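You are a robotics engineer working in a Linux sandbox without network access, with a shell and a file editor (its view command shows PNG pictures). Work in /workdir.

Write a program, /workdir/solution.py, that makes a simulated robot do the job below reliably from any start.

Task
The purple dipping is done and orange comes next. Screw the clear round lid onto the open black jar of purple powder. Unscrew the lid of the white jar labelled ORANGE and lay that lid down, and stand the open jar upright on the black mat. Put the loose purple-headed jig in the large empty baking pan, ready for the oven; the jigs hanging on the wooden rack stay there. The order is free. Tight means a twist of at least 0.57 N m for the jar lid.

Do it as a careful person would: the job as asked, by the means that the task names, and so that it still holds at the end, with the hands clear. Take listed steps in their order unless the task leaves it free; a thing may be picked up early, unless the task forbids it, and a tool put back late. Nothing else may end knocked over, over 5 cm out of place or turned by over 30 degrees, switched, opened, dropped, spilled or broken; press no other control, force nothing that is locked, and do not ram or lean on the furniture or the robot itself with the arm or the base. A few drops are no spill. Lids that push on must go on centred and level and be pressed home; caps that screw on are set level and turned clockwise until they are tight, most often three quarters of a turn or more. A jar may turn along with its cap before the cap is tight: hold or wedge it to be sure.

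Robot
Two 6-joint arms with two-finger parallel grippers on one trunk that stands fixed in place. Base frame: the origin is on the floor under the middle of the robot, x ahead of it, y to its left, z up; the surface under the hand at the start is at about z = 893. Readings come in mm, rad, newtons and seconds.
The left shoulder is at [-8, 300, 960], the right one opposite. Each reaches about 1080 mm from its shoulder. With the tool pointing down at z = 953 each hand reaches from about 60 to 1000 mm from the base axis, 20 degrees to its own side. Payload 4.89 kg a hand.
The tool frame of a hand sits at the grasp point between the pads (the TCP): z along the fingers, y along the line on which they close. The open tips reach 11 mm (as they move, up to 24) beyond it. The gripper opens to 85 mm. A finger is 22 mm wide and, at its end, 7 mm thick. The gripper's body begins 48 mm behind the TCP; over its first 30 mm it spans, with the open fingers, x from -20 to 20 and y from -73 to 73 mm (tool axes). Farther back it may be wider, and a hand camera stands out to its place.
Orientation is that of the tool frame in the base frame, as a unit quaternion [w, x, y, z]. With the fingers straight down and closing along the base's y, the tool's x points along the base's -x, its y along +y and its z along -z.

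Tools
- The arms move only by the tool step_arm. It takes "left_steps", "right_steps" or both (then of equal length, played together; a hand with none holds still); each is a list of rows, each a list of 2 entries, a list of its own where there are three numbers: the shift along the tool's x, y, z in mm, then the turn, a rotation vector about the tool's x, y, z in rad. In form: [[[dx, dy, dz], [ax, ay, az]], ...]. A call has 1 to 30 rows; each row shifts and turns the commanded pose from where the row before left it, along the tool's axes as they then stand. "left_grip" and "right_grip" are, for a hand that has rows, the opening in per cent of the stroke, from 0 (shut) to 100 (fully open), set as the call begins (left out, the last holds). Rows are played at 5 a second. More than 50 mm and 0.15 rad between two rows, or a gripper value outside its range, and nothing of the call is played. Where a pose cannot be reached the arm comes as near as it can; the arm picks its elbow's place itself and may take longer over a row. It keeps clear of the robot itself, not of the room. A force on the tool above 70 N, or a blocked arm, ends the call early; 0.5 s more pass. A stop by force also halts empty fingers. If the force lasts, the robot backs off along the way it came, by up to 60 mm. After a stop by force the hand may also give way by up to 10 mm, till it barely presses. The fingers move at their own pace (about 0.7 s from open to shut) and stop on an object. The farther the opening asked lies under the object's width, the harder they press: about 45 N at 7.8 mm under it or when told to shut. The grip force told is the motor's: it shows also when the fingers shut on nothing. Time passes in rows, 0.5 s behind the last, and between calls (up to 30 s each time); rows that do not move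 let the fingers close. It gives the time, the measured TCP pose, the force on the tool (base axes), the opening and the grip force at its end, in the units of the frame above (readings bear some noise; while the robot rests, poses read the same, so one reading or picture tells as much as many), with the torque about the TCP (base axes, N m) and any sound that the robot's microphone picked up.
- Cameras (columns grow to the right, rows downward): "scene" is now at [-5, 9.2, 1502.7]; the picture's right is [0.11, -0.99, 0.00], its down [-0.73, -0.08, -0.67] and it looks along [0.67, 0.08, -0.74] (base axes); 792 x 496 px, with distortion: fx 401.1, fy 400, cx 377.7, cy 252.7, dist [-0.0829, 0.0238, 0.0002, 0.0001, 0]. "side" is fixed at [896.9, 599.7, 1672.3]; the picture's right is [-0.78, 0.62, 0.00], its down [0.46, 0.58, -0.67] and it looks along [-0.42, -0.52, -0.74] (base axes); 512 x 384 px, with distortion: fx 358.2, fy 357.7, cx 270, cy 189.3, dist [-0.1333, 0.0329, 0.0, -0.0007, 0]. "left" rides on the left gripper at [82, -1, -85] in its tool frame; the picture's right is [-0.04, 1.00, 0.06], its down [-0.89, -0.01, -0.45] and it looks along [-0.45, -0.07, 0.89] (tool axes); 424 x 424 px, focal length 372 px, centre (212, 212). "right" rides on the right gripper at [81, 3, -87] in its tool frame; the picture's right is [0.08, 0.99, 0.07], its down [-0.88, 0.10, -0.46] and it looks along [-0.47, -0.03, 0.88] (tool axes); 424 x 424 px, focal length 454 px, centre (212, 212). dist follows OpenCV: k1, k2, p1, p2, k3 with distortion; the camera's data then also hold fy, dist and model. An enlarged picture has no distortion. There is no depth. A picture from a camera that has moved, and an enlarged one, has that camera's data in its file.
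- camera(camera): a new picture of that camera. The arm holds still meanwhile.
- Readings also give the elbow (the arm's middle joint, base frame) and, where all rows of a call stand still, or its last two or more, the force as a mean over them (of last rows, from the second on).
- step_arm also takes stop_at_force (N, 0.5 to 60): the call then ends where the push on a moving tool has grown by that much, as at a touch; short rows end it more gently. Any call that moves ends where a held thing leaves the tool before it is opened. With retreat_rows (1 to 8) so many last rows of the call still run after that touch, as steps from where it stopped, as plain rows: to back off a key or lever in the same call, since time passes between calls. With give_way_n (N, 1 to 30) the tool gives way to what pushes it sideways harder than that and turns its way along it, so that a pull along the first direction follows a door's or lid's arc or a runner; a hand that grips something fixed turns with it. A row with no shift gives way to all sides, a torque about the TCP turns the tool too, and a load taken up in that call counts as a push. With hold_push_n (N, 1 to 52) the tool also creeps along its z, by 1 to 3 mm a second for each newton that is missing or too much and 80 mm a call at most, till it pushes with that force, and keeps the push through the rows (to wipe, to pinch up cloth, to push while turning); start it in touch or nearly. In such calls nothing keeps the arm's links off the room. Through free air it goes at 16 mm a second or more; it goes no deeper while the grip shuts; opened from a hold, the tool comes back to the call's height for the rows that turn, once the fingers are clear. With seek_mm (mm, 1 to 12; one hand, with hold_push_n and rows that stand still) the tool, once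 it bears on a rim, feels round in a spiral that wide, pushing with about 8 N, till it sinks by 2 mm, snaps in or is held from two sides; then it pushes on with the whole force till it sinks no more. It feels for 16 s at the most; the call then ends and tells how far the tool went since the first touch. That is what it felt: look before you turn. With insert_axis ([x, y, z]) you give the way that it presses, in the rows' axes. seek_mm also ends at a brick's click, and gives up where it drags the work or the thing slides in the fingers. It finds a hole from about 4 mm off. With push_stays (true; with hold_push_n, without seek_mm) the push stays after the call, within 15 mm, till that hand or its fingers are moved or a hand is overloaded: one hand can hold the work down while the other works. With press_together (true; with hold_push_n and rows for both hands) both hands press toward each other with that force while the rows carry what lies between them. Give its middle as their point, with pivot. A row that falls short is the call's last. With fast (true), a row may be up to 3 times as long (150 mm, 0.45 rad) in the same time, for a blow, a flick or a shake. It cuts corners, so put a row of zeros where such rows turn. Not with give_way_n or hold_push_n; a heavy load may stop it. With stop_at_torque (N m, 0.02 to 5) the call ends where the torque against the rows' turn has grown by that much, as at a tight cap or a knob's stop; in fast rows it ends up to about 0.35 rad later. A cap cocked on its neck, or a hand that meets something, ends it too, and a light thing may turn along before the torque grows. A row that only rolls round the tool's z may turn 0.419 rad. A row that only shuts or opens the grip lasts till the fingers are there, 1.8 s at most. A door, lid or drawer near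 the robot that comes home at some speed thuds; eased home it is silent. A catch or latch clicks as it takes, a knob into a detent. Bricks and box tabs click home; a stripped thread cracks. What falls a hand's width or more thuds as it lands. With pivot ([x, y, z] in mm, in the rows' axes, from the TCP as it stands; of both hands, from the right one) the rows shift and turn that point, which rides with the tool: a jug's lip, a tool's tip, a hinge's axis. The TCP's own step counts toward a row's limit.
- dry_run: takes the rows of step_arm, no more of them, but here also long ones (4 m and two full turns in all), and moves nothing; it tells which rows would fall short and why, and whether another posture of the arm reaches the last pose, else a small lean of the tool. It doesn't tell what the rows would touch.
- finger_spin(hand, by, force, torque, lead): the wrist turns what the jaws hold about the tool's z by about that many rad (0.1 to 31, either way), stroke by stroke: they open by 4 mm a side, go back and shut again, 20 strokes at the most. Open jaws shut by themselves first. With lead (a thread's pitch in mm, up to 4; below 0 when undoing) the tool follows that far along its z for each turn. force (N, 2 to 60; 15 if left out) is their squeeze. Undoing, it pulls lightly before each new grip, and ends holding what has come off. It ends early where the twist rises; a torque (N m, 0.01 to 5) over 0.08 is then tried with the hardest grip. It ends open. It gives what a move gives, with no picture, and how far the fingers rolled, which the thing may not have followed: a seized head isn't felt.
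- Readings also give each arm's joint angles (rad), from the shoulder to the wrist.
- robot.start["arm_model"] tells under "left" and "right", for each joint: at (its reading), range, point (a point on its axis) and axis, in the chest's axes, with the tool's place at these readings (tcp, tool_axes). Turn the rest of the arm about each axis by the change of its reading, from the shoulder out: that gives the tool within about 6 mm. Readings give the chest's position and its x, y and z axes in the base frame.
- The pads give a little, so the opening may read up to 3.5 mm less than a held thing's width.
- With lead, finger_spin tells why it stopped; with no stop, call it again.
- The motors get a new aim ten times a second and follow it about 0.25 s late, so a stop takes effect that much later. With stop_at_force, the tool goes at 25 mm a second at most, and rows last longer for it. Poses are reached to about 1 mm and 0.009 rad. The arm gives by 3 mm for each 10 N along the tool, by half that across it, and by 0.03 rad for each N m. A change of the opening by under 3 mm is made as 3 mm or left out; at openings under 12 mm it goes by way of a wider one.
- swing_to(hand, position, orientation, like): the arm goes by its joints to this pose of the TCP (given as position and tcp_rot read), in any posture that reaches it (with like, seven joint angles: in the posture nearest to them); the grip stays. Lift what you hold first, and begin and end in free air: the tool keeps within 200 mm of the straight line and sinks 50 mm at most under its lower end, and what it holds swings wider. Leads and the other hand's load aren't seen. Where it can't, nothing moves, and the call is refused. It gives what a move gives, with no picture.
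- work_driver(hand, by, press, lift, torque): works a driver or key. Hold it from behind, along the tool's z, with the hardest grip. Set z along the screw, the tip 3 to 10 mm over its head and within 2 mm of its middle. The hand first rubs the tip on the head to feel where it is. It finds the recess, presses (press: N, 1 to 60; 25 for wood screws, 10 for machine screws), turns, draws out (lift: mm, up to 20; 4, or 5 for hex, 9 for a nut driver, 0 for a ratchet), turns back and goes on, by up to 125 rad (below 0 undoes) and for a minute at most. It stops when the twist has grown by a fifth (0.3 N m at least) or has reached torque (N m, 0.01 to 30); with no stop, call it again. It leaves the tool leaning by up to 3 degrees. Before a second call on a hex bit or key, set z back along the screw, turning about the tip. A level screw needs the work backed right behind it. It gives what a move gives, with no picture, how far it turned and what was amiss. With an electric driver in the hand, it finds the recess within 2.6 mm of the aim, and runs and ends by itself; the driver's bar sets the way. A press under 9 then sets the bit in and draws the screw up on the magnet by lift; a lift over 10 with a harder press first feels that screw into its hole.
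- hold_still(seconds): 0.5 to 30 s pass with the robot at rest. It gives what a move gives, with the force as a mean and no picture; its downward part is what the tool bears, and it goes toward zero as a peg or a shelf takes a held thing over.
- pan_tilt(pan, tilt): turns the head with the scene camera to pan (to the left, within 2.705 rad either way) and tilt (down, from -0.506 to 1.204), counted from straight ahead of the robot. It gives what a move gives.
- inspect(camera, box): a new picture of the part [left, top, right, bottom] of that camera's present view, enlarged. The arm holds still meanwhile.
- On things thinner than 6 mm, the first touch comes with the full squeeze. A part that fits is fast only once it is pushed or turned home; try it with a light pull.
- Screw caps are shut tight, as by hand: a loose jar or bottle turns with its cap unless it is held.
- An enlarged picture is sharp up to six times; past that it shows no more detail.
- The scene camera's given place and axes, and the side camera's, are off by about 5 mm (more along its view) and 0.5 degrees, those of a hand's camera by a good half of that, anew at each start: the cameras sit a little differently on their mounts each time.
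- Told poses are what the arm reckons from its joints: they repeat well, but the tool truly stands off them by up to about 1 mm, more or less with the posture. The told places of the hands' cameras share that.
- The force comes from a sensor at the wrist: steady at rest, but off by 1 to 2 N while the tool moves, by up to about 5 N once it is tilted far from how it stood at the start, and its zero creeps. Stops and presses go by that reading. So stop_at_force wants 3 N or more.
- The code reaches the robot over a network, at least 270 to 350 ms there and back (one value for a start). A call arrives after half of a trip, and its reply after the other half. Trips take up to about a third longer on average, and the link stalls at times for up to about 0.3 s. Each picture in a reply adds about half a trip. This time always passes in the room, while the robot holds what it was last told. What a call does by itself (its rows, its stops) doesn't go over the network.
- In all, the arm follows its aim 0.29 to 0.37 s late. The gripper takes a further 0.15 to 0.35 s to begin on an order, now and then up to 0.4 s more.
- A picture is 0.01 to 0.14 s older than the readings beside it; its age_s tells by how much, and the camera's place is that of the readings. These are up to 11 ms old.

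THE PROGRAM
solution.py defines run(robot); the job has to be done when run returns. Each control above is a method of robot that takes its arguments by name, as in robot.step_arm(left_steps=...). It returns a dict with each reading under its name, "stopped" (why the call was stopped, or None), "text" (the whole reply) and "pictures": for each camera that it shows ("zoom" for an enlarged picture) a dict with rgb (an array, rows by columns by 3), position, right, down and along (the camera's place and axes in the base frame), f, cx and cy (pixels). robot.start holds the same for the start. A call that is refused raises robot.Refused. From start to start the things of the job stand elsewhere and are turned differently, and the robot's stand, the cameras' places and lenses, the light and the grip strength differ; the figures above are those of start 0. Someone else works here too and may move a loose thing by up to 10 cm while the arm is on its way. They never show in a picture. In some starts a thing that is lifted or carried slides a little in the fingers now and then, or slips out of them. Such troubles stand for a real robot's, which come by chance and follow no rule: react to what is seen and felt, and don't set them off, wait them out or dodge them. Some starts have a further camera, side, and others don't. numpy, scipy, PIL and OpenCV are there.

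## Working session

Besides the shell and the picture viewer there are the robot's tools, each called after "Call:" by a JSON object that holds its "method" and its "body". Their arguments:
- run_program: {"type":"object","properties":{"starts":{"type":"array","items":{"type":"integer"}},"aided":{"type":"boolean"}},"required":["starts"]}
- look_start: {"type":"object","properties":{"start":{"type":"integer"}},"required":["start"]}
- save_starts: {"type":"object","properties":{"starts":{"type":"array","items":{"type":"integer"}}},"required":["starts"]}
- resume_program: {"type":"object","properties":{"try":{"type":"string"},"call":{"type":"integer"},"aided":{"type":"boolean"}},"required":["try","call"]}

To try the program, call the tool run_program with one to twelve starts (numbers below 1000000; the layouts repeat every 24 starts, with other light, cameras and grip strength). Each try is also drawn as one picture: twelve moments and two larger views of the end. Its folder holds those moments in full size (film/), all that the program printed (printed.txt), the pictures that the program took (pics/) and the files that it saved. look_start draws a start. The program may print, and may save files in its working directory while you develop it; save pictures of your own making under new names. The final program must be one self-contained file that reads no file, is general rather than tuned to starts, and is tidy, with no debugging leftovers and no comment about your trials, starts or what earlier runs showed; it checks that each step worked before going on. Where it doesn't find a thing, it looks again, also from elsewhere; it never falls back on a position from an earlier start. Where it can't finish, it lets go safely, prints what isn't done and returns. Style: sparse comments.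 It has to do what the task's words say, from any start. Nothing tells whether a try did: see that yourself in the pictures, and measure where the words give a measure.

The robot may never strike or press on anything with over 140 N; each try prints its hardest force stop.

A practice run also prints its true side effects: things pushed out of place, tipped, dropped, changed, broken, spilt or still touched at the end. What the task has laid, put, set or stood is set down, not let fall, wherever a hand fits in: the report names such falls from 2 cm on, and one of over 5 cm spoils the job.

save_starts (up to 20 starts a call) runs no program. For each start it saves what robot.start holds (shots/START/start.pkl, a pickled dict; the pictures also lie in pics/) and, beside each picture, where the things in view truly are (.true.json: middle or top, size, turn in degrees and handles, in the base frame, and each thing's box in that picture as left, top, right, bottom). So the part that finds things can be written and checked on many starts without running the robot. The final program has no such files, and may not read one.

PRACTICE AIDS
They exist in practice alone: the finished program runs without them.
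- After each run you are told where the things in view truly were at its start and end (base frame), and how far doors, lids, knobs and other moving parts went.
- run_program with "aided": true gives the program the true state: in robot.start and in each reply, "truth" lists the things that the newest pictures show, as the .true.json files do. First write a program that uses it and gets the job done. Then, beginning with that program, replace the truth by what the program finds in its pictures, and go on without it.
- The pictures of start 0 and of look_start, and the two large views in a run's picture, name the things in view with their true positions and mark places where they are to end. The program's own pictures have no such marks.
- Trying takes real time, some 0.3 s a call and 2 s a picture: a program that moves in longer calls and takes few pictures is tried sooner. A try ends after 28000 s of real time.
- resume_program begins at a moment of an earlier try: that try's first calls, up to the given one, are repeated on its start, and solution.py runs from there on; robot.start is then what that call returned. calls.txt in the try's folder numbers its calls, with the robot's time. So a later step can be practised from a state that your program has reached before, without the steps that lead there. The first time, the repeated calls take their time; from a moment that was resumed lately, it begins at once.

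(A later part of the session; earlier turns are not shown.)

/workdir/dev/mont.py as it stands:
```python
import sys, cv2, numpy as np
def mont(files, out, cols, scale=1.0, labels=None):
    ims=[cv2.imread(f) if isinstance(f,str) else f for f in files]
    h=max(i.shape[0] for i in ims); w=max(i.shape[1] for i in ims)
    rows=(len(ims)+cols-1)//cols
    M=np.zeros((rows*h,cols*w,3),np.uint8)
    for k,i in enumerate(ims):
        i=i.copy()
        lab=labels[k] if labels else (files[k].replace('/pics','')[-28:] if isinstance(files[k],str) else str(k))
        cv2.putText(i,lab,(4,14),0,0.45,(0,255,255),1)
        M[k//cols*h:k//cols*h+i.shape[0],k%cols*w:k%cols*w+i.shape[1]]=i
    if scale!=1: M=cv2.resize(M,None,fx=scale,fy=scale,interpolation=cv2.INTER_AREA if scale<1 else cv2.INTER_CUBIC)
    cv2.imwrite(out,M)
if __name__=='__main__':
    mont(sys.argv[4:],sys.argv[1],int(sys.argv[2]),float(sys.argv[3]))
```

View /workdir/view/a.png

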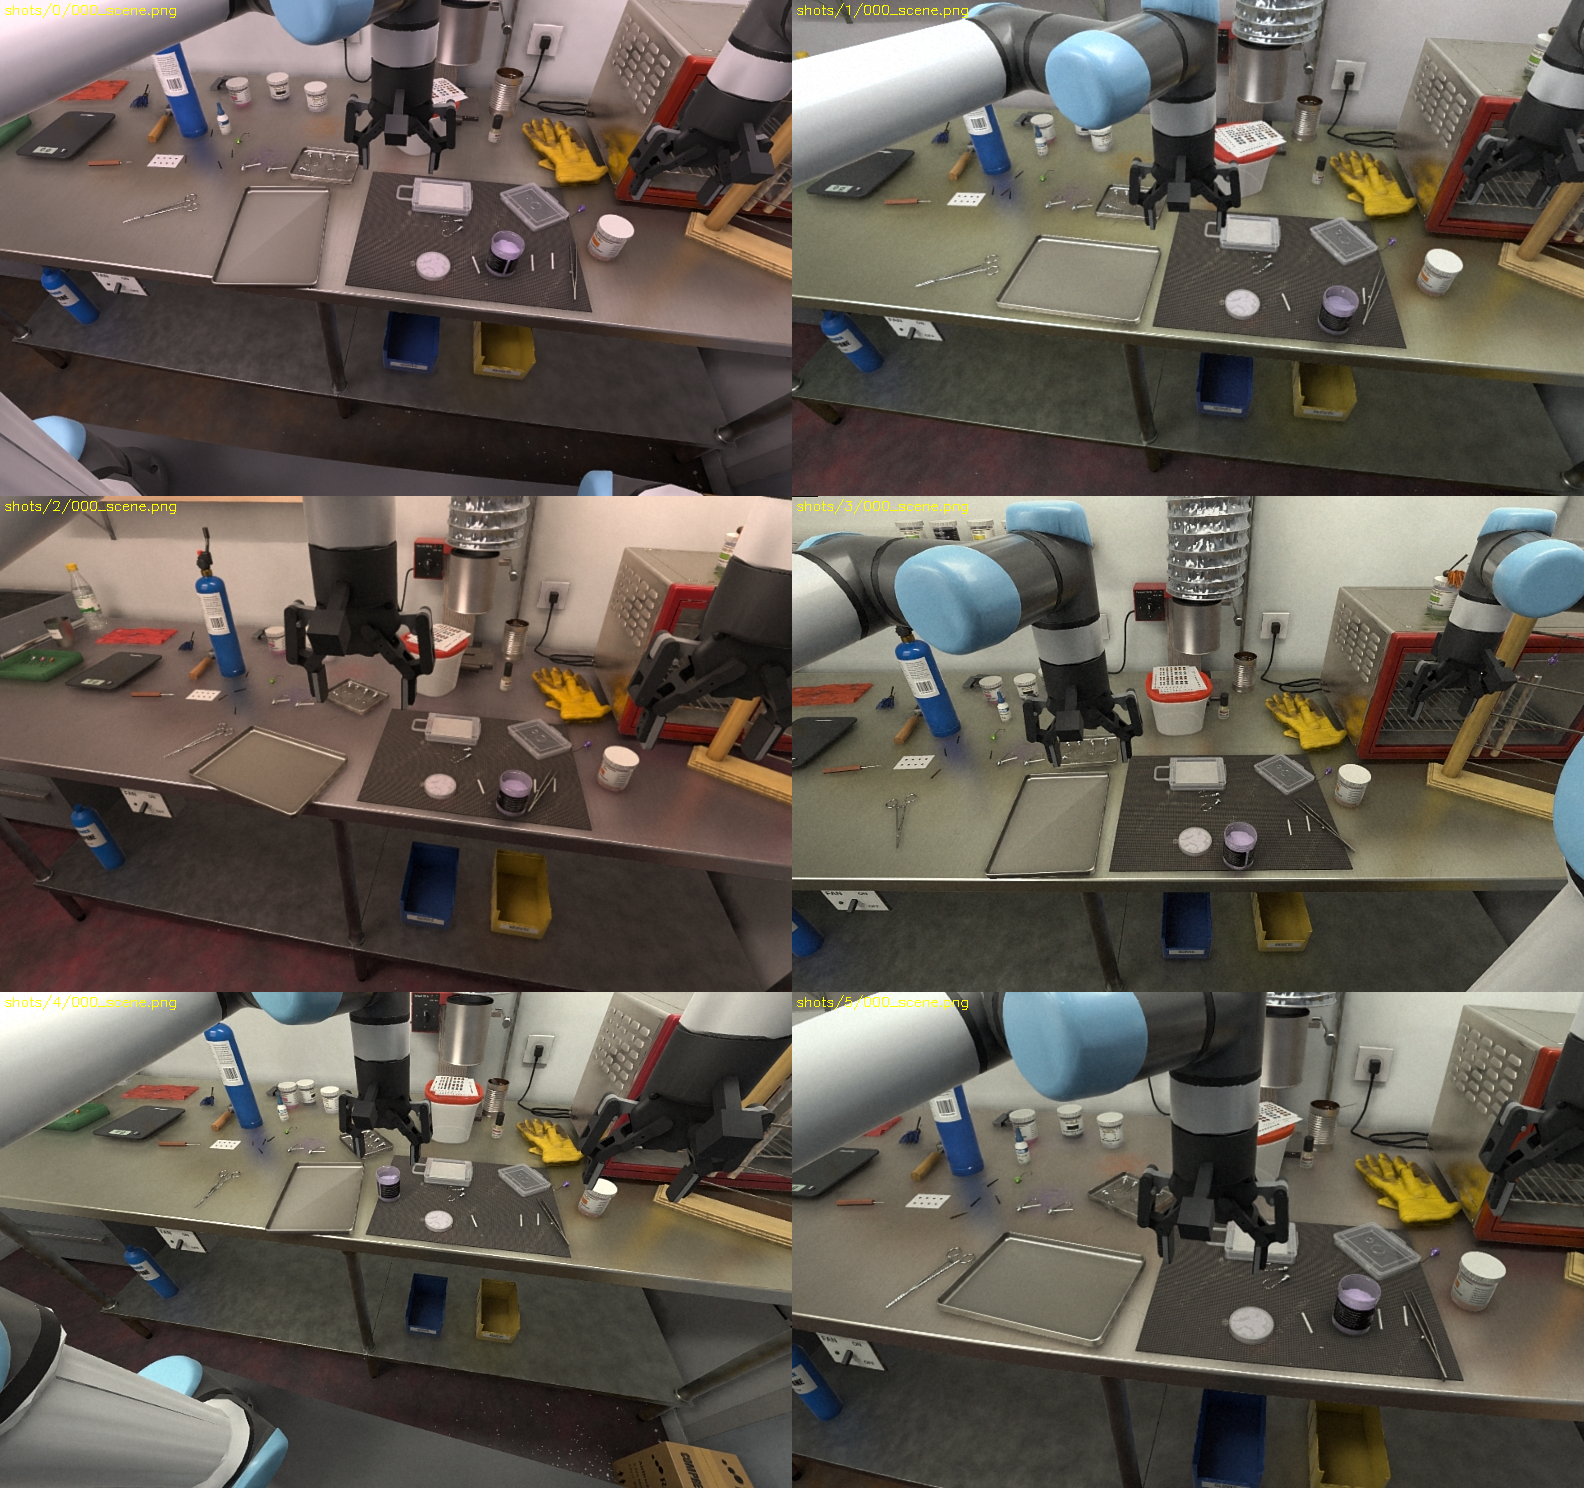

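```bash
cd /workdir; cat > dev/common.py <<'E'
import json, pickle, numpy as np, cv2, sys
sys.path.insert(0,'/workdir/dev'); sys.path.insert(0,'/workdir')
from mont import mont
def start(i): return pickle.load(open(f'/workdir/shots/{i}/start.pkl','rb'))
def truth(i):
    T={}
    for c in ['scene','left','right','side']:
        try: L=json.load(open(f'/workdir/shots/{i}/pics/000_{c}.true.json'))['things']
        except FileNotFoundError: continue
        for t in L:
            T[(t['name'],tuple(t.get('centre',t.get('top'))))]=t
    return list(T.values())
def proj(p,P):
    P=np.asarray(P,float); d=P-p['position']
    z=d@p['along']; x=d@p['right']/z; y=d@p['down']/z
    if p.get('dist') is not None:
        k1,k2,p1,p2,k3=p['dist']; r2=x*x+y*y; s=1+k1*r2+k2*r2**2+k3*r2**3
        x,y=x*s+2*p1*x*y+p2*(r2+2*x*x), y*s+p1*(r2+2*y*y)+2*p2*x*y
    return np.stack([p['f']*x+p['cx'],p.get('fy',p['f'])*y+p['cy']],-1)
def top(p,z,x0=380,x1=1000,y0=-650,y1=650,res=2):
    xs=np.arange(x1,x0,-res); ys=np.arange(y1,y0,-res)
    X,Y=np.meshgrid(xs,ys,indexing='ij')
    uv=proj(p,np.stack([X,Y,np.full(X.shape,z)],-1)).astype(np.float32)
    return cv2.remap(p['rgb'],uv[...,0]-.5,uv[...,1]-.5,cv2.INTER_CUBIC)
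E
python3 - <<'E'
import sys; sys.path.insert(0,'dev')
from common import *
ims=[]
for i in range(6,24):
    s=start(i); T=truth(i)
    z=[t for t in T if t['name']=='baking pan'][0]['foot_top_z'][0]
    ims.append(top(s['pictures']['scene'],z,res=2.2)[...,::-1].copy())
mont(ims,'view/a.png',3,1,[str(i) for i in range(6,24)])
names={}
for i in range(40):
    for t in truth(i): names.setdefault(t['name'],[]).append((i,t))
for k,v in names.items(): print(k,len(v),v[0])
E
```

```text
powder paint jar 82 (0, {'name': 'powder paint jar', 'centre': [523.0, -172.0, 930.0], 'size': [58.0, 57.0, 70.0], 'yaw': 94.0, 'tilt': 0, 'foot_top_z': [895.0, 965.0], 'box': [197, 137, 219, 166]})
black bench mat 40 (0, {'name': 'black bench mat', 'top': [616.0, -109.0, 895.0], 'size': [328.0, 424.0], 'yaw': 178.0})
freshly painted jig 40 (0, {'name': 'freshly painted jig', 'centre': [704.0, -356.0, 898.0], 'size': [44.0, 12.0, 50.0], 'yaw': 179.0, 'tilt': 93, 'foot_top_z': [890.0, 906.0], 'box': [125, 148, 141, 156]})
baking pan 40 (0, {'name': 'baking pan', 'centre': [562.0, 284.0, 901.0], 'size': [286.0, 201.0, 16.0], 'yaw': 6.0, 'tilt': 0, 'foot_top_z': [893.0, 909.0], 'box': [226, 209, 362, 331]})
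jar lid 77 (0, {'name': 'jar lid', 'centre': [591.0, -389.0, 960.0], 'size': [66.0, 66.0, 12.0], 'yaw': -175.0, 'tilt': 0, 'foot_top_z': [954.0, 966.0], 'box': [146, 112, 166, 127]})
tweezers leg 38 (0, {'name': 'tweezers leg', 'centre': [518.0, -316.0, 900.0], 'moves': 'turns', 'axis': [0.03, -0.01, 1.0], 'pivot': [460.0, -301.0, 902.0], 'now': -0.0, 'shut_open': [0.0, 4.0], 'box': [162, 128, 207, 144]})
long tweezers 38 (0, {'name': 'long tweezers', 'centre': [529.0, -310.0, 900.0], 'size': [162.0, 9.0, 10.0], 'yaw': -11.0, 'tilt': 2, 'foot_top_z': [893.0, 908.0], 'box': [164, 128, 209, 145]})
spare masking pin 88 (0, {'name': 'spare masking pin', 'centre': [547.0, -278.0, 897.0], 'size': [4.0, 3.0, 42.0], 'yaw': -99.0, 'tilt': 90, 'foot_top_z': [895.0, 899.0]})
ball jig 43 (0, {'name': 'ball jig', 'centre': [610.0, -80.0, 899.0], 'size': [24.0, 11.0, 48.0], 'yaw': -138.0, 'tilt': 96, 'foot_top_z': [891.0, 906.0], 'box': [194, 184, 209, 192]})
bench mat 20 (0, {'name': 'bench mat', 'centre': [616.0, -110.0, 894.0], 'size': [354.0, 453.0, 3.0], 'yaw': 178.0, 'tilt': 0, 'foot_top_z': [893.0, 895.0], 'box': [112, 124, 288, 269]})
foam-lined jig box lid 15 (0, {'name': 'foam-lined jig box lid', 'centre': [708.0, -60.0, 918.0], 'handles': [[706.0, -123.0, 914.0]], 'moves': 'turns', 'axis': [-1.0, 0.03, 0.0], 'pivot': [710.0, 10.0, 914.0], 'now': -0.0, 'shut_open': [0.0, 150.0], 'box': [150, 185, 200, 229]})
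left oven door 19 (1, {'name': 'left oven door', 'centre': [741.0, -629.0, 1044.0], 'handles': [[691.0, -715.0, 1037.0]], 'moves': 'turns', 'axis': [0.0, 0.0, -1.0], 'pivot': [753.0, -502.0, 912.0], 'now': 0.0, 'shut_open': [0.0, 105.0], 'box': [-7, 107, 10, 125]})
jig with eyes 17 (3, {'name': 'jig with eyes', 'centre': [641.0, -751.0, 1221.0], 'size': [44.0, 13.0, 53.0], 'yaw': 145.0, 'tilt': 32, 'foot_top_z': [1187.0, 1255.0]})
flat parts box lid 16 (3, {'name': 'flat parts box lid', 'centre': [733.0, -308.0, 898.0], 'handles': [[753.0, -347.0, 894.0]], 'moves': 'turns', 'axis': [-0.89, -0.47, 0.0], 'pivot': [709.0, -263.0, 894.0], 'now': -0.0, 'shut_open': [0.0, 150.0], 'box': [121, 210, 161, 246]})
split ring 9 (3, {'name': 'split ring', 'centre': [737.0, -311.0, 886.0], 'size': [24.0, 23.0, 1.0], 'yaw': 174.0, 'tilt': 0, 'foot_top_z': [885.0, 887.0]})
flat parts box 14 (3, {'name': 'flat parts box', 'centre': [731.0, -305.0, 887.0], 'size': [114.0, 89.0, 12.0], 'yaw': -152.0, 'tilt': 0, 'foot_top_z': [882.0, 893.0], 'box': [122, 211, 161, 249]})
hard foam pad 8 (4, {'name': 'hard foam pad', 'centre': [751.0, 94.0, 1018.0], 'size': [78.0, 97.0, 13.0], 'yaw': -174.0, 'tilt': 0, 'foot_top_z': [1012.0, 1024.0], 'box': [169, 207, 210, 242]})
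foam-lined jig box 7 (4, {'name': 'foam-lined jig box', 'centre': [749.0, 113.0, 1017.0], 'size': [94.0, 165.0, 19.0], 'yaw': -174.0, 'tilt': 0, 'foot_top_z': [1008.0, 1027.0], 'box': [165, 202, 214, 249]})
skirted bass jig 2 (6, {'name': 'skirted bass jig', 'centre': [951.0, -378.0, 1120.0], 'size': [72.0, 51.0, 53.0], 'yaw': -174.0, 'tilt': 1, 'foot_top_z': [1093.0, 1147.0]})
wooden jig rack 3 (6, {'name': 'wooden jig rack', 'centre': [692.0, -604.0, 967.0], 'size': [473.0, 79.0, 427.0], 'yaw': -113.0, 'tilt': 0, 'foot_top_z': [753.0, 1180.0], 'box': [451, 287, 526, 398]})
right oven door 2 (6, {'name': 'right oven door', 'centre': [840.0, -575.0, 901.0], 'handles': [[794.0, -501.0, 895.0]], 'moves': 'turns', 'axis': [0.0, 0.0, 1.0], 'pivot': [854.0, -686.0, 786.0], 'now': 0.0, 'shut_open': [0.0, 105.0], 'box': [518, 330, 525, 350]})
tub lid 1 (30, {'name': 'tub lid', 'centre': [897.0, 118.0, 863.0], 'size': [146.0, 153.0, 4.0], 'yaw': -175.0, 'tilt': 0, 'foot_top_z': [861.0, 865.0], 'box': [342, 234, 416, 299]})
masking pin 2 (32, {'name': 'masking pin', 'centre': [787.0, 464.0, 824.0], 'size': [3.0, 3.0, 39.0], 'yaw': 28.0, 'tilt': 96, 'foot_top_z': [821.0, 828.0]})
newly cast socket jig 2 (32, {'name': 'newly cast socket jig', 'centre': [795.0, 472.0, 824.0], 'size': [40.0, 11.0, 48.0], 'yaw': 28.0, 'tilt': 96, 'foot_top_z': [815.0, 833.0], 'box': [410, 230, 419, 250]})
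steel jig tray 2 (32, {'name': 'steel jig tray', 'centre': [849.0, 361.0, 827.0], 'size': [145.0, 111.0, 13.0], 'yaw': -117.0, 'tilt': 0, 'foot_top_z': [820.0, 834.0], 'box': [359, 248, 420, 293]})
heavy ball jig 1 (32, {'name': 'heavy ball jig', 'centre': [845.0, 324.0, 828.0], 'size': [25.0, 13.0, 53.0], 'yaw': -119.0, 'tilt': 97, 'foot_top_z': [819.0, 838.0], 'box': [372, 267, 381, 285]})
```

View /workdir/view/a.png

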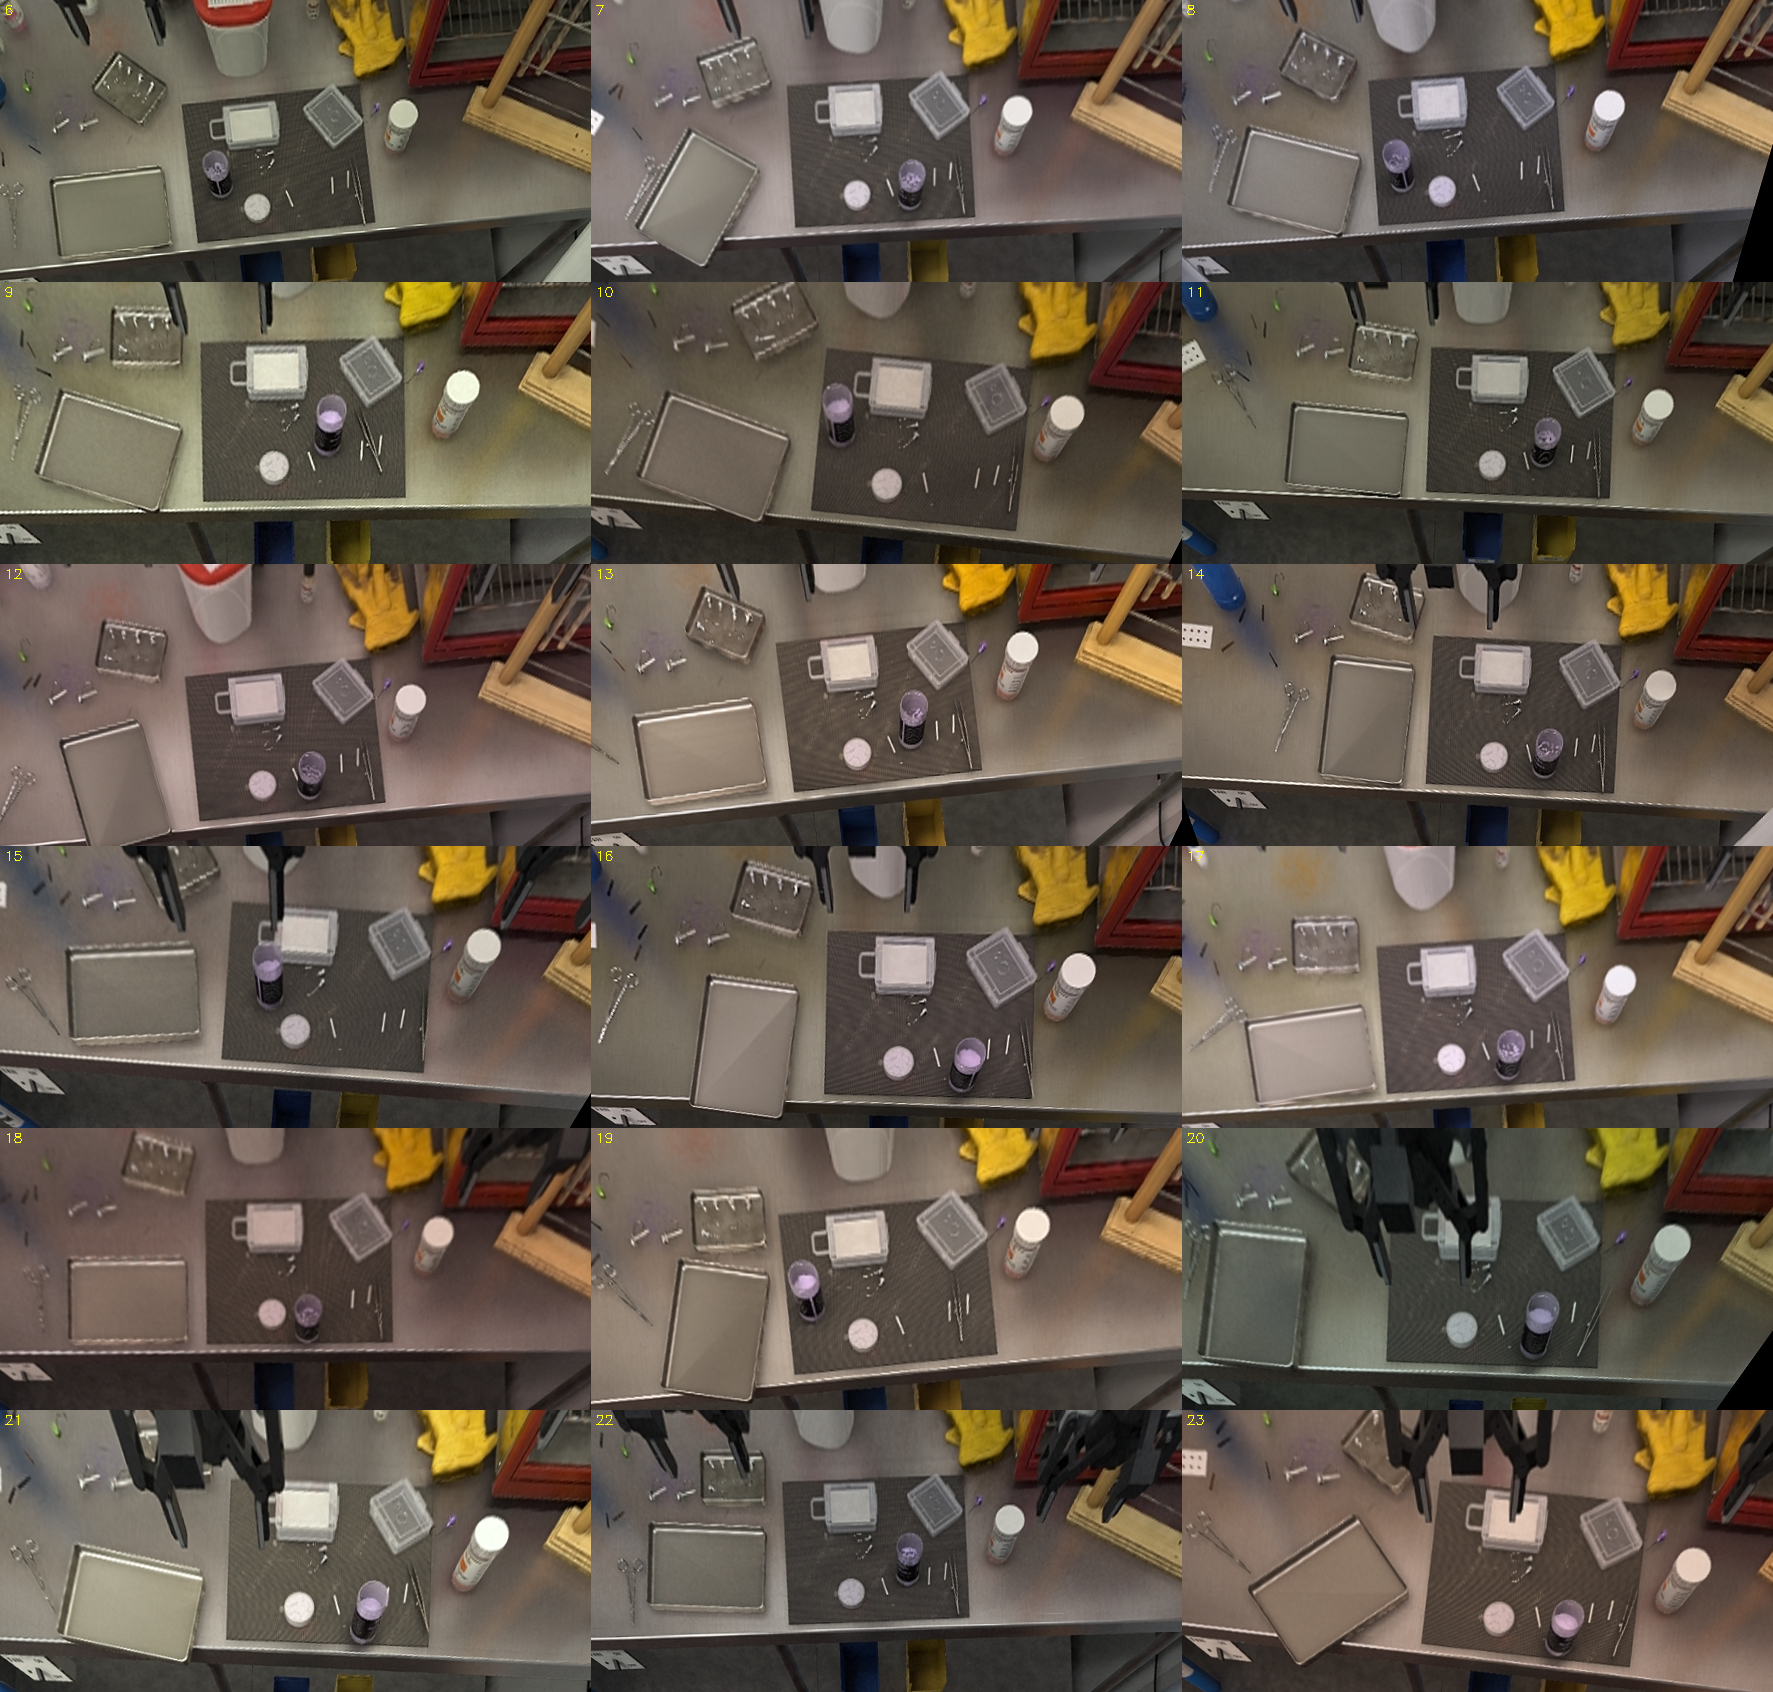

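```bash
cd /workdir; cat > dev/base.py <<'E'
import numpy as np, cv2, pickle
from scipy.spatial.transform import Rotation as Rot
def quat_to_mat(q): return Rot.from_quat([q[1],q[2],q[3],q[0]]).as_matrix()
def mat_to_quat(R):
    x,y,z,w=Rot.from_matrix(R).as_quat(); return [float(w),float(x),float(y),float(z)]
def rz(a): return Rot.from_rotvec([0,0,a]).as_matrix()
def ry(a): return Rot.from_rotvec([0,a,0]).as_matrix()
DOWN=np.diag([-1.,1.,-1.])
def down(yaw=0.,lean=0.): return rz(yaw)@DOWN@ry(lean)
def sideways(az,dip):
    z=np.array([np.cos(az)*np.cos(dip),np.sin(az)*np.cos(dip),-np.sin(dip)])
    x=np.array([np.cos(az)*np.sin(dip),np.sin(az)*np.sin(dip),np.cos(dip)])
    return np.stack([x,np.cross(z,x),z],1)
class Bot:
    def __init__(s,robot):
        s.r=robot; s.last=robot.start
    def pose(s,h): return np.array(s.last[h+'_position'],float),quat_to_mat(s.last[h+'_tcp_rot'])
    def rows(s,h,way,step=45,turn=.14):
        p,R=s.pose(h); out=[]
        for q,Q in way:
            q=p if q is None else np.array(q,float); Q=R if Q is None else Q
            rv=Rot.from_matrix(R.T@Q).as_rotvec()
            n=max(1,int(np.ceil(max(np.linalg.norm(q-p)/step,np.linalg.norm(rv)/turn))))
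            for k in range(n):
                out.append([(R.T@(q-p)/n).tolist(),(rv/n).tolist()]); R=R@Rot.from_rotvec(rv/n).as_matrix()
            p=q
        return out
    def step(s,h,rows,grip=None,**kw):
        for k in range(0,len(rows),30):
            a={h+'_steps':rows[k:k+30]}
            if grip is not None: a[h+'_grip']=float(np.clip(grip/.85,0,100))
            s.last=s.r.step_arm(**a,**kw)
            if s.last['stopped']: print('STOP',s.last['stopped']); break
        return s.last
    def go(s,h,p=None,R=None,grip=None,step=45,**kw): return s.step(h,s.rows(h,[(p,R)],step),grip,**kw)
    def grip(s,h,g): return s.step(h,[[[0,0,0],[0,0,0]]],g)
    def show(s,h,tag=''):
        l=s.last; print(tag,'t',l['time'],h,l[h+'_position'],l[h+'_tcp_rot'],'F',l[h+'_ft_force'],'T',l[h+'_torque'],'gap',l[h+'_finger_gap'],l[h+'_finger_force'],'q',l[h+'_joint angles'])
def proj(p,P):
    P=np.asarray(P,float); d=P-p['position']
    z=d@p['along']; x=d@p['right']/z; y=d@p['down']/z
    if p.get('dist') is not None:
        k1,k2,p1,p2,k3=p['dist']; r2=x*x+y*y; s=1+k1*r2+k2*r2**2+k3*r2**3
        x,y=x*s+2*p1*x*y+p2*(r2+2*x*x), y*s+p1*(r2+2*y*y)+2*p2*x*y
    return np.stack([p['f']*x+p['cx'],p.get('fy',p['f'])*y+p['cy']],-1)
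def zoom(robot,cam,pic,P,half):
    u,v=proj(pic,P); H,W=pic['rgb'].shape[:2]
    u=np.clip(u,half,W-half); v=np.clip(v,half,H-half)
    return robot.inspect(camera=cam,box=[int(u-half),int(v-half),int(u+half),int(v+half)])
E
cat > dev/e1.py <<'E'
def run(robot):
    b=Bot(robot)
    print([m for m in dir(robot) if not m.startswith('_')])
    r=b.go('right',[680,-340,1010],down(0)); print(r['text']); print(list(r), list(r['pictures']))
    c=robot.camera(camera='right'); print(c['text']); print(list(c))
    p=c['pictures']['right']
    z=zoom(robot,'right',p,[704,-356,898],90); print(z['text']); print({k:(v if k!='rgb' else v.shape) for k,v in z['pictures']['zoom'].items()})
    b.go('right',[500,-172,1040],down(0)); robot.camera(camera='right')
    b.go('left',[480,200,1150]);
    b.go('right',[490,-41,980],down(0)); robot.camera(camera='right')
    b.go('right',[450,-300,1160],down(0))
    r=b.go('left',[540,0,1100],down(np.radians(80))); b.show('left')
    r=b.go('left',[540,-50,1050],sideways(np.radians(-100),np.radians(18))); print(r['text'])
    p=robot.camera(camera='scene')['pictures']['scene']
    zoom(robot,'scene',p,[540,30,1100],100)
    z=zoom(robot,'scene',p,[591,-389,930],45)
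    print({k:(v if k!='rgb' else v.shape) for k,v in z['pictures']['zoom'].items()})
    zoom(robot,'scene',p,[523,-172,930],45)
    p=robot.camera(camera='side')['pictures']['side']
    zoom(robot,'side',p,[540,30,1100],100)
    robot.camera(camera='left')
    d=robot.dry_run(right_steps=b.rows('right',[([540,-50,1200],down(np.radians(80))),([540,-50,1080],None)],step=30)[:30]); print(d['text'], list(d))
E
cat dev/base.py dev/e1.py > solution.py
```

```text
(no output)
```

Call:
{"method": "run_program", "body": {"starts": [0], "aided": true}}

```text
start 0: the program ran to its end; ended at 22 s after 19 calls; force stops 0; side effects: none; picture: runs/003_start0/film.png
truly, at the start (base frame, mm): powder paint jar middle [523.0, -172.0, 930.0], turned 94.0 degrees; powder paint jar middle [591.0, -389.0, 928.0], turned -175.0 degrees; black bench mat top [616.0, -109.0, 895.0], turned 178.0 degrees; freshly painted jig middle [704.0, -356.0, 898.0], turned 179.0 degrees; baking pan middle [562.0, 284.0, 901.0], turned 6.0 degrees; jar lid middle [591.0, -389.0, 960.0], turned -175.0 degrees; jar lid middle [505.0, -41.0, 901.0], turned 178.0 degrees; tweezers leg middle [518.0, -316.0, 900.0], turned to -0.0 degrees (shut 0.0, open 4.0); long tweezers middle [529.0, -310.0, 900.0], turned -11.0 degrees; spare masking pin middle [547.0, -278.0, 897.0], turned -99.0 degrees; spare masking pin middle [538.0, -237.0, 897.0], turned -96.0 degrees; spare masking pin middle [520.0, -125.0, 897.0], turned -75.0 degrees; ball jig middle [610.0, -80.0, 899.0], turned -138.0 degrees; ball jig middle [644.0, -78.0, 899.0], turned -176.0 degrees; bench mat middle [616.0, -110.0, 894.0], turned 178.0 degrees; foam-lined jig box lid middle [708.0, -60.0, 918.0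], turned to -0.0 degrees (shut 0.0, open 150.0)
truly, at the end (base frame, mm): powder paint jar middle [523.0, -172.0, 930.0], turned 94.0 degrees; powder paint jar middle [591.0, -389.0, 928.0], turned -175.0 degrees; black bench mat top [616.0, -109.0, 895.0], turned 178.0 degrees; freshly painted jig middle [704.0, -356.0, 898.0], turned 179.0 degrees; baking pan middle [562.0, 284.0, 901.0], turned 6.0 degrees; jar lid middle [505.0, -41.0, 901.0], turned 178.0 degrees; spare masking pin middle [520.0, -125.0, 897.0], turned -75.0 degrees; ball jig middle [610.0, -80.0, 899.0], turned -138.0 degrees; bench mat middle [616.0, -110.0, 894.0], turned 178.0 degrees; ball jig middle [644.0, -78.0, 899.0], turned -176.0 degrees; foam-lined jig box lid middle [708.0, -60.0, 918.0], turned to -0.0 degrees (shut 0.0, open 150.0); hard foam pad middle [708.0, -55.0, 905.0], turned 178.0 degrees; foam-lined jig box middle [708.0, -36.0, 904.0], turned 178.0 degrees; spare masking pin middle [538.0, -237.0, 897.0], turned -96.0 degrees; jar lid middle [591.0, -389.0, 960.0], turned -175.0 degrees; tweezers leg middle [518.0, -316.0, 900.0], turned to -0.0 degrees (shut 0.0, open 4.0)
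truly, parts that move: tweezers leg turns from 0 (shut) to 4 (open) degrees: -0 at the start, -0 to -0 on the way, -0 at the end; foam-lined jig box lid turns from 0 (shut) to 150 (open) degrees: -0 at the start, -0 to -0 on the way, -0 at the end; flat parts box lid turns from 0 (shut) to 150 (open) degrees: -0 at the start, -0 to -0 on the way, -0 at the end
-0.02, -0.08, 0.01]
right_finger_gap: 85.2
right_finger_force: 0.1
right_joint angles: [-0.087, 0.323, 0.0, 1.536, 1.857, 1.569, -0.087]
right_elbow: [194.9, -424.9, 1363.0]
right joints allow a turn about the tool's z of: [3.142, -2.967]
chest position: [-0.1, 0.1, 960.1]
chest axes: [[1.0, 0.0001, 0.0], [-0.0001, 1.0, -0.0001], [0.0, 0.0001, 1.0]]
head pan, tilt: [0.113, 0.831]
['stopped', 'text', 'time', 'left_position', 'left_tcp_rot', 'left_ft_force', 'left_torque', 'left_finger_gap', 'left_finger_force', 'left_joint angles', 'left_elbow', 'right_position', 'right_tcp_rot', 'right_ft_force', 'right_torque', 'right_finger_gap', 'right_finger_force', 'right_joint angles', 'right_elbow', "right joints allow a turn about the tool's z of", 'chest position', 'chest axes', 'head pan, tilt', 'truth', 'pictures'] []
taken
['stopped', 'text', 'taken', 'truth', 'pictures']
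2.36 times; it has an f, cx and cy of its own
{'position': array([ 597.8, -338.1, 1098.1]), 'right': array([-0.0764,  0.9944, -0.0727]), 'down': array([0.8816, 0.1014, 0.4609]), 'along': array([ 0.4657, -0.0289, -0.8845]), 'f': 1069.0, 'cx': 266.2, 'cy': 214.4, 'age_s': 0.051, 'rgb': (424, 424, 3)}
 t 15.5 left [540.8, -0.2, 1099.6] [0.001, -0.642, 0.767, -0.001] F [0.0, 0.3, -0.1] T [-0.04, 0.01, -0.01] gap 85.2 0.0 q [0.508, 0.316, 0.0, 1.312, 1.63, 1.571, 1.901]
time: 18.3
left_position: [539.9, -49.1, 1050.5]
left_tcp_rot: [-0.45, -0.521, 0.62, -0.377]
left_ft_force: [2.7, -4.4, 1.7]
left_torque: [0.39, 0.14, -0.51]
left_finger_gap: 85.2
left_finger_force: 0.1
left_joint angles: [0.201, 0.358, 0.0, 1.874, 2.311, 0.316, 1.656]
left_elbow: [204.1, 384.0, 1358.2]
right_position: [449.9, -300.2, 1158.8]
right_tcp_rot: [0.0, 0.001, 1.0, 0.001]
right_ft_force: [-0.1, 0.8, -0.1]
right_torque: [-0.12, -0.01, 0.01]
right_finger_gap: 85.2
right_finger_force: 0.0
right_joint angles: [-0.038, -0.251, 0.0, 1.749, 1.496, 1.569, -0.037]
right_elbow: [-46.0, -409.0, 1372.0]
left joints allow a turn about the tool's z of: [4.712, -1.396]
chest position: [-0.1, -0.0, 960.1]
chest axes: [[1.0, 0.0, 0.0], [0.0, 1.0, 0.0], [0.0, 0.0, 1.0]]
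head pan, tilt: [0.113, 0.831]
{'position': array([  -5. ,    9.2, 1502.7]), 'right': array([ 0.1126, -0.9936,  0.    ]), 'down': array([-0.7342, -0.0832, -0.6738]), 'along': array([ 0.6695,  0.0759, -0.7389]), 'f': 2133.8, 'cx': -854.5, 'cy': 303.0, 'age_s': 0.043, 'rgb': (498, 792, 3)}
every row is in reach ['stopped', 'text', 'every row is in reach', 'truth', 'pictures']
```

```bash
cd /workdir; ls runs/003_start0 runs/003_start0/pics; cat runs/003_start0/calls.txt | cut -c1-200; python3 dev/mont.py view/a.png 3 0.8 runs/003_start0/pics/*.png
```

```text
runs/003_start0:
calls.txt
film
film.png
pics
printed.txt
solution.py

runs/003_start0/pics:
000_left.json
000_left.png
000_right.json
000_right.png
000_scene.json
000_scene.png
000_side.json
000_side.png
002_right.json
002_right.png
003_zoom.json
003_zoom.png
006_right.json
006_right.png
009_right.json
009_right.png
015_scene.json
015_scene.png
016_zoom.json
016_zoom.png
017_zoom.json
017_zoom.png
018_zoom.json
018_zoom.png
019_side.json
019_side.png
020_zoom.json
020_zoom.png
021_left.json
021_left.png
1 2.3 s step_arm
2 2.6 s camera
3 3.1 s inspect
4 5.5 s step_arm
5 5.8 s camera
6 7.7 s step_arm
7 9.5 s step_arm
8 9.8 s camera
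9 12.5 s step_arm
10 15.5 s step_arm
11 18.3 s step_arm
12 18.6 s camera
13 19.1 s inspect
14 19.6 s inspect
15 20.1 s inspect
16 20.6 s camera
17 21.1 s inspect
18 21.6 s camera
19 22.1 s dry_run
```

View /workdir/view/a.png

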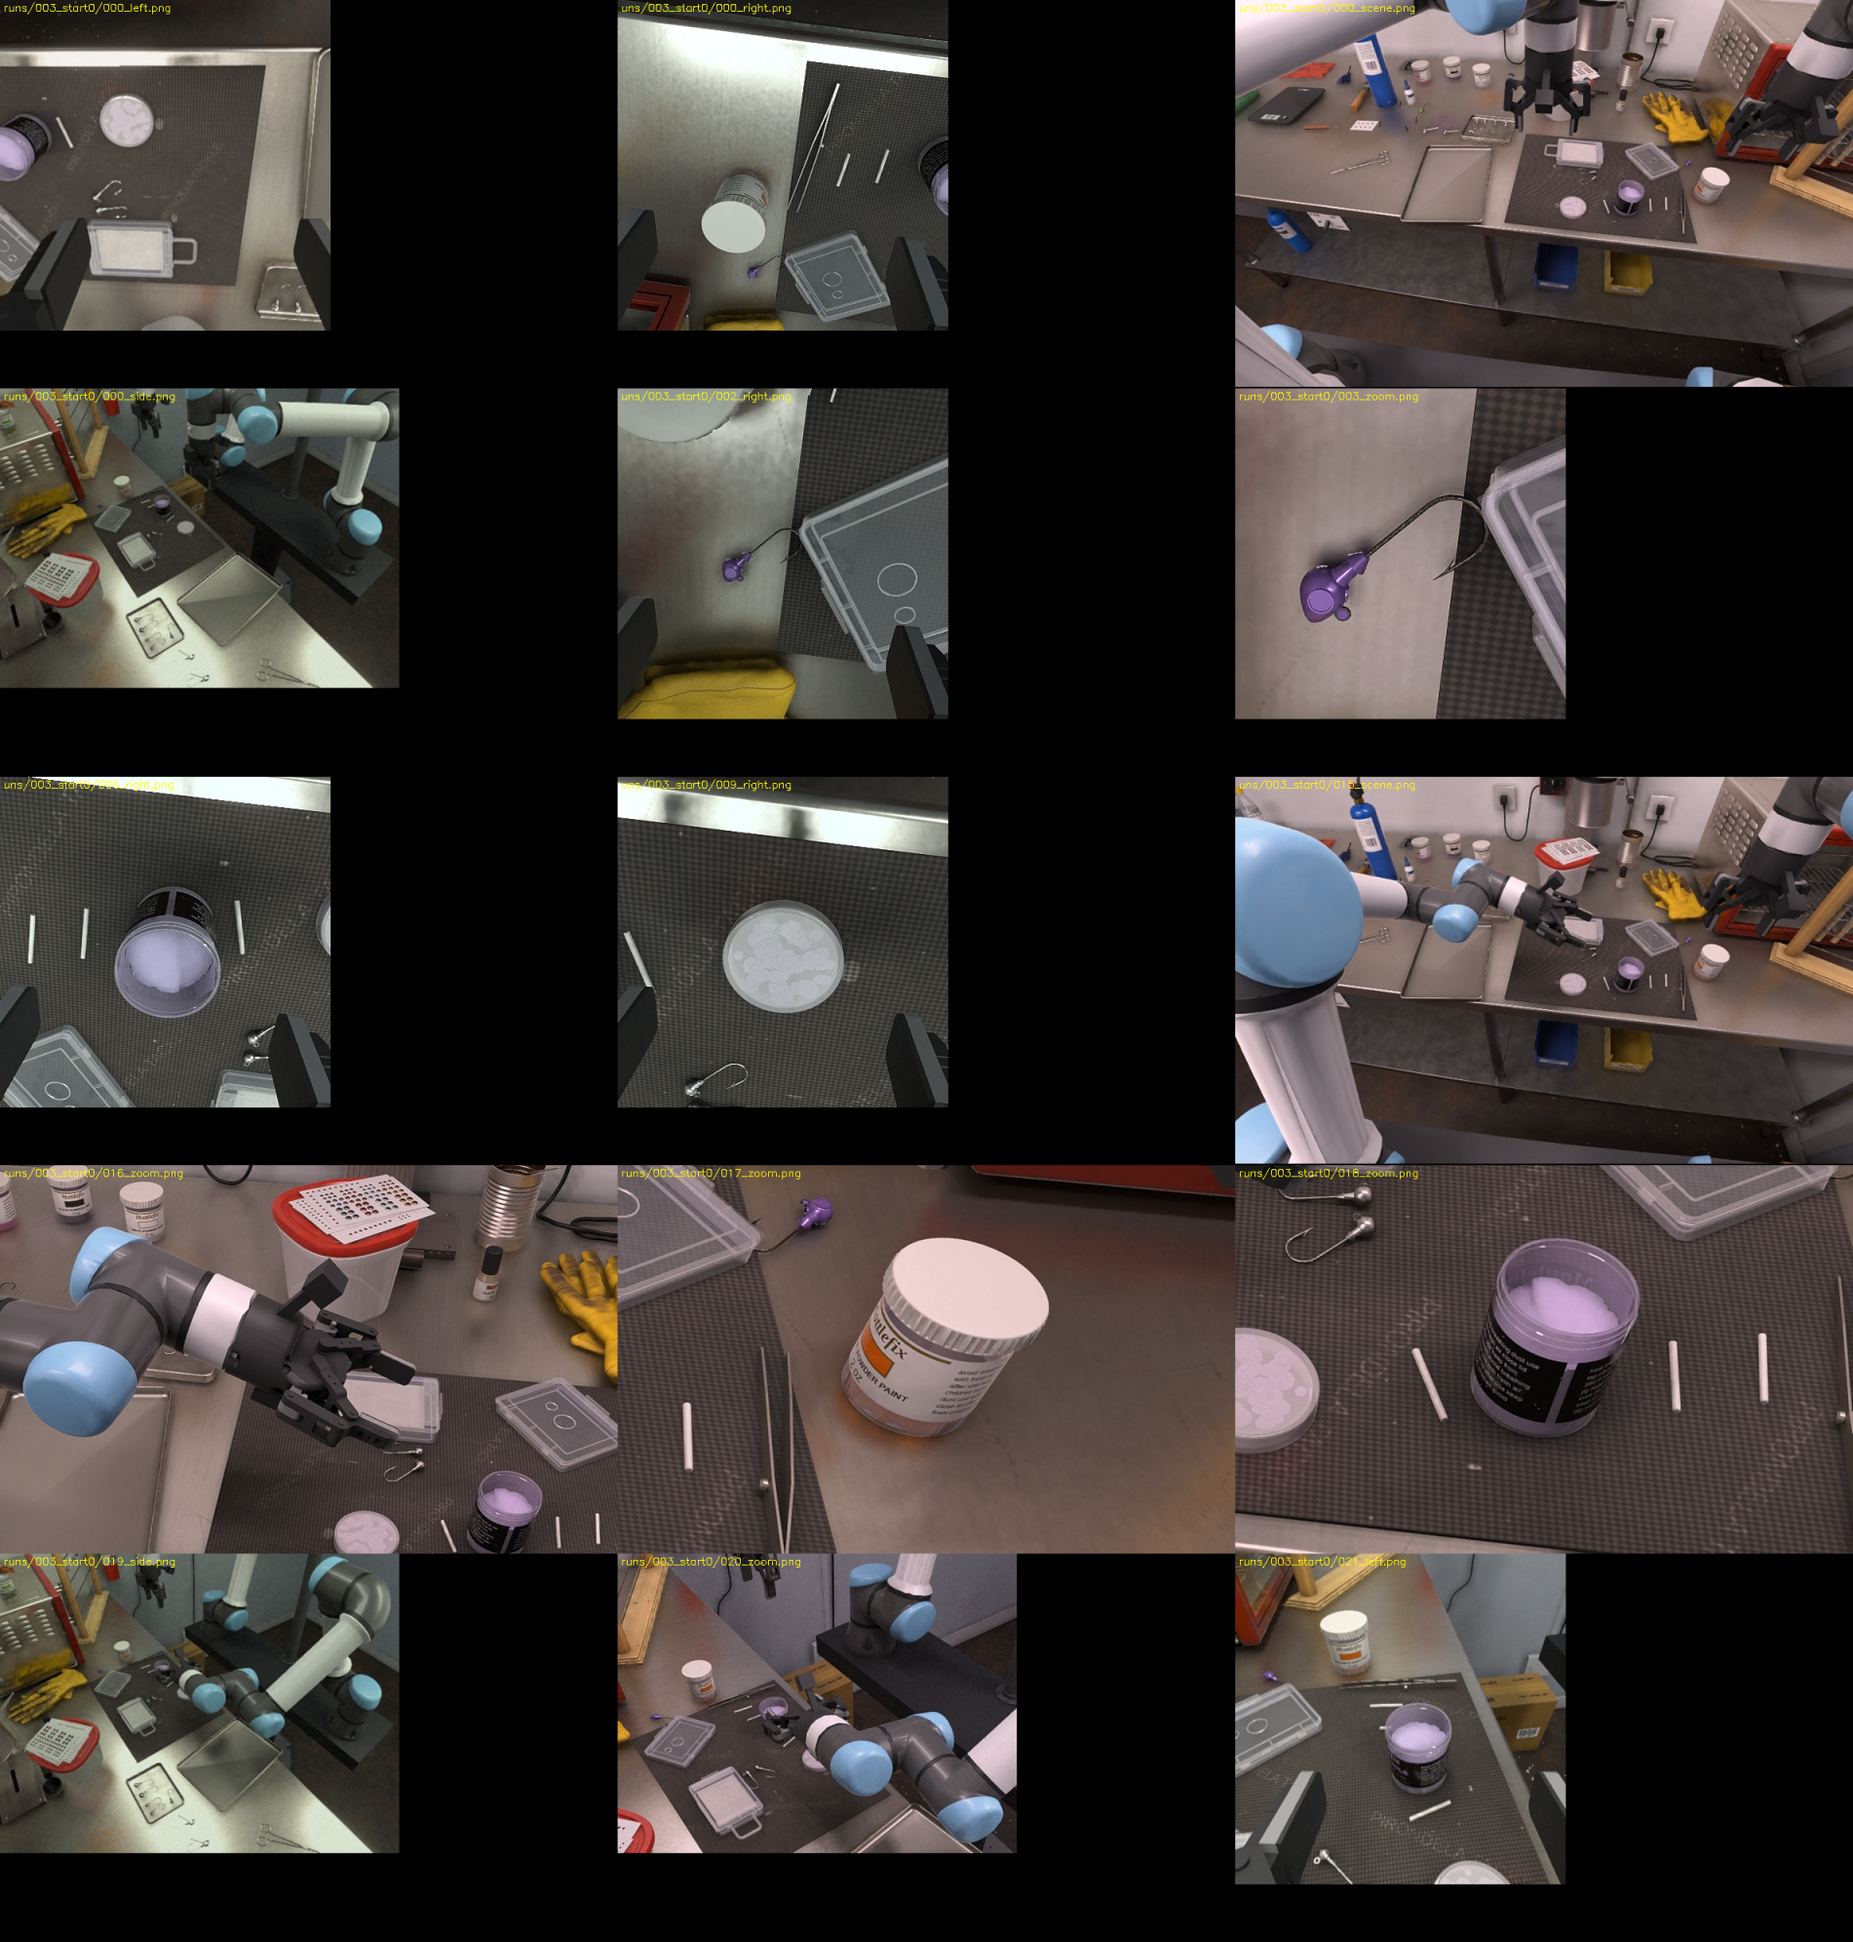

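```bash
cd /workdir; cat >> dev/base.py <<'E'
def things(r,name): return [t for t in r['truth'] if t['name']==name]
def tell(robot,cam='scene',names=('powder paint jar','jar lid')):
    r=robot.camera(camera=cam)
    for t in r['truth']:
        if t['name'] in names: print('   truth',t['name'],t['centre'],t.get('yaw'),t.get('tilt'),t.get('foot_top_z'),{k:v for k,v in t.items() if k not in('name','centre','yaw','tilt','foot_top_z','size','box')})
    return r
def extra(r):
    for l in r['text'].split('\n'):
        if not l.startswith(('left_','right_','time','chest','head','left joints','right joints')): print('   >>',l)
def reach(w): return 11+np.sqrt(57.15**2-(w/2-5.3)**2)-43.4
Z=[[0,0,0],[0,0,0]]
E
cat > dev/e2.py <<'E'
def run(robot):
    b=Bot(robot); rad=np.radians
    def sh(tag,h='right'):
        l=b.last; p,R=b.pose(h); print(tag,'t',l['time'],p,'yaw %.1f'%np.degrees(np.arctan2(-R[1,0],-R[0,0])),'F',l[h+'_ft_force'],'T',l[h+'_torque'],'gap',l[h+'_finger_gap'],l[h+'_finger_force'],'Tl',l['left_torque'][2]); extra(l)
    b.go('left',[540,250,1100],down(rad(80)))
    b.go('right',[560,40,1050],down(rad(80)))
    for w in (85,66,30,0):
        b.go('right',[560,40,895+reach(w)+8],grip=w); b.grip('right',w)
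        b.go('right',[560,40,895+reach(w)-6],step=1.5,stop_at_force=4); sh('touch %d exp %.1f'%(w,895+reach(w)))
        b.step('right',[Z,Z]); sh('  rest')
        b.step('right',[[[0,0,-25],[0,0,0]]]); sh('  up25')
    b.go('right',[505,-41,950],down(rad(110)),grip=85)
    b.go('right',[505,-41,895+reach(66)+1.5]); sh('at lid')
    b.grip('right',0); sh('gripped')
    b.go('right',[505,-41,1000]); sh('lifted'); tell(robot,'right')
    b.go('right',[523,-172,1020]); sh('over')
    az=rad(-100); R=sideways(az,rad(18)); d=np.array([np.cos(az),np.sin(az),0]); g=np.array([523,-172,895+31])-d*3
    b.go('left',g-d*70+[0,0,80],R); b.go('left',g-d*60+[0,0,10]); b.go('left',g,step=15); sh('left',h='left')
    b.grip('left',0); sh('left grip',h='left')
    p=tell(robot)['pictures']['scene']
    b.go('right',[523,-172,965+reach(66)+6]); sh('near')
    b.go('right',[523,-172,954+reach(66)-2],step=1.5,stop_at_force=5); sh('seat')
    tell(robot); zoom(robot,'scene',p,[523,-140,980],60)
    for k in range(8):
        b.step('right',[[[0,0,0],[0,0,rad(10)]]]*6,hold_push_n=6,stop_at_torque=0.8); sh('turn'); tell(robot,'left')
        if b.last['stopped']: break
        if k==0: zoom(robot,'scene',p,[523,-140,980],60)
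        b.grip('right',76); sh('  open')
        b.step('right',[[[0,0,0],[0,0,-rad(20)]]]*3); b.grip('right',0); sh('  regrip')
    b.step('right',[Z,Z]); sh('  rest')
    b.grip('right',80); sh('  open'); tell(robot,'left')
E
cat dev/base.py dev/e2.py > solution.py
```

```text
(no output)
```

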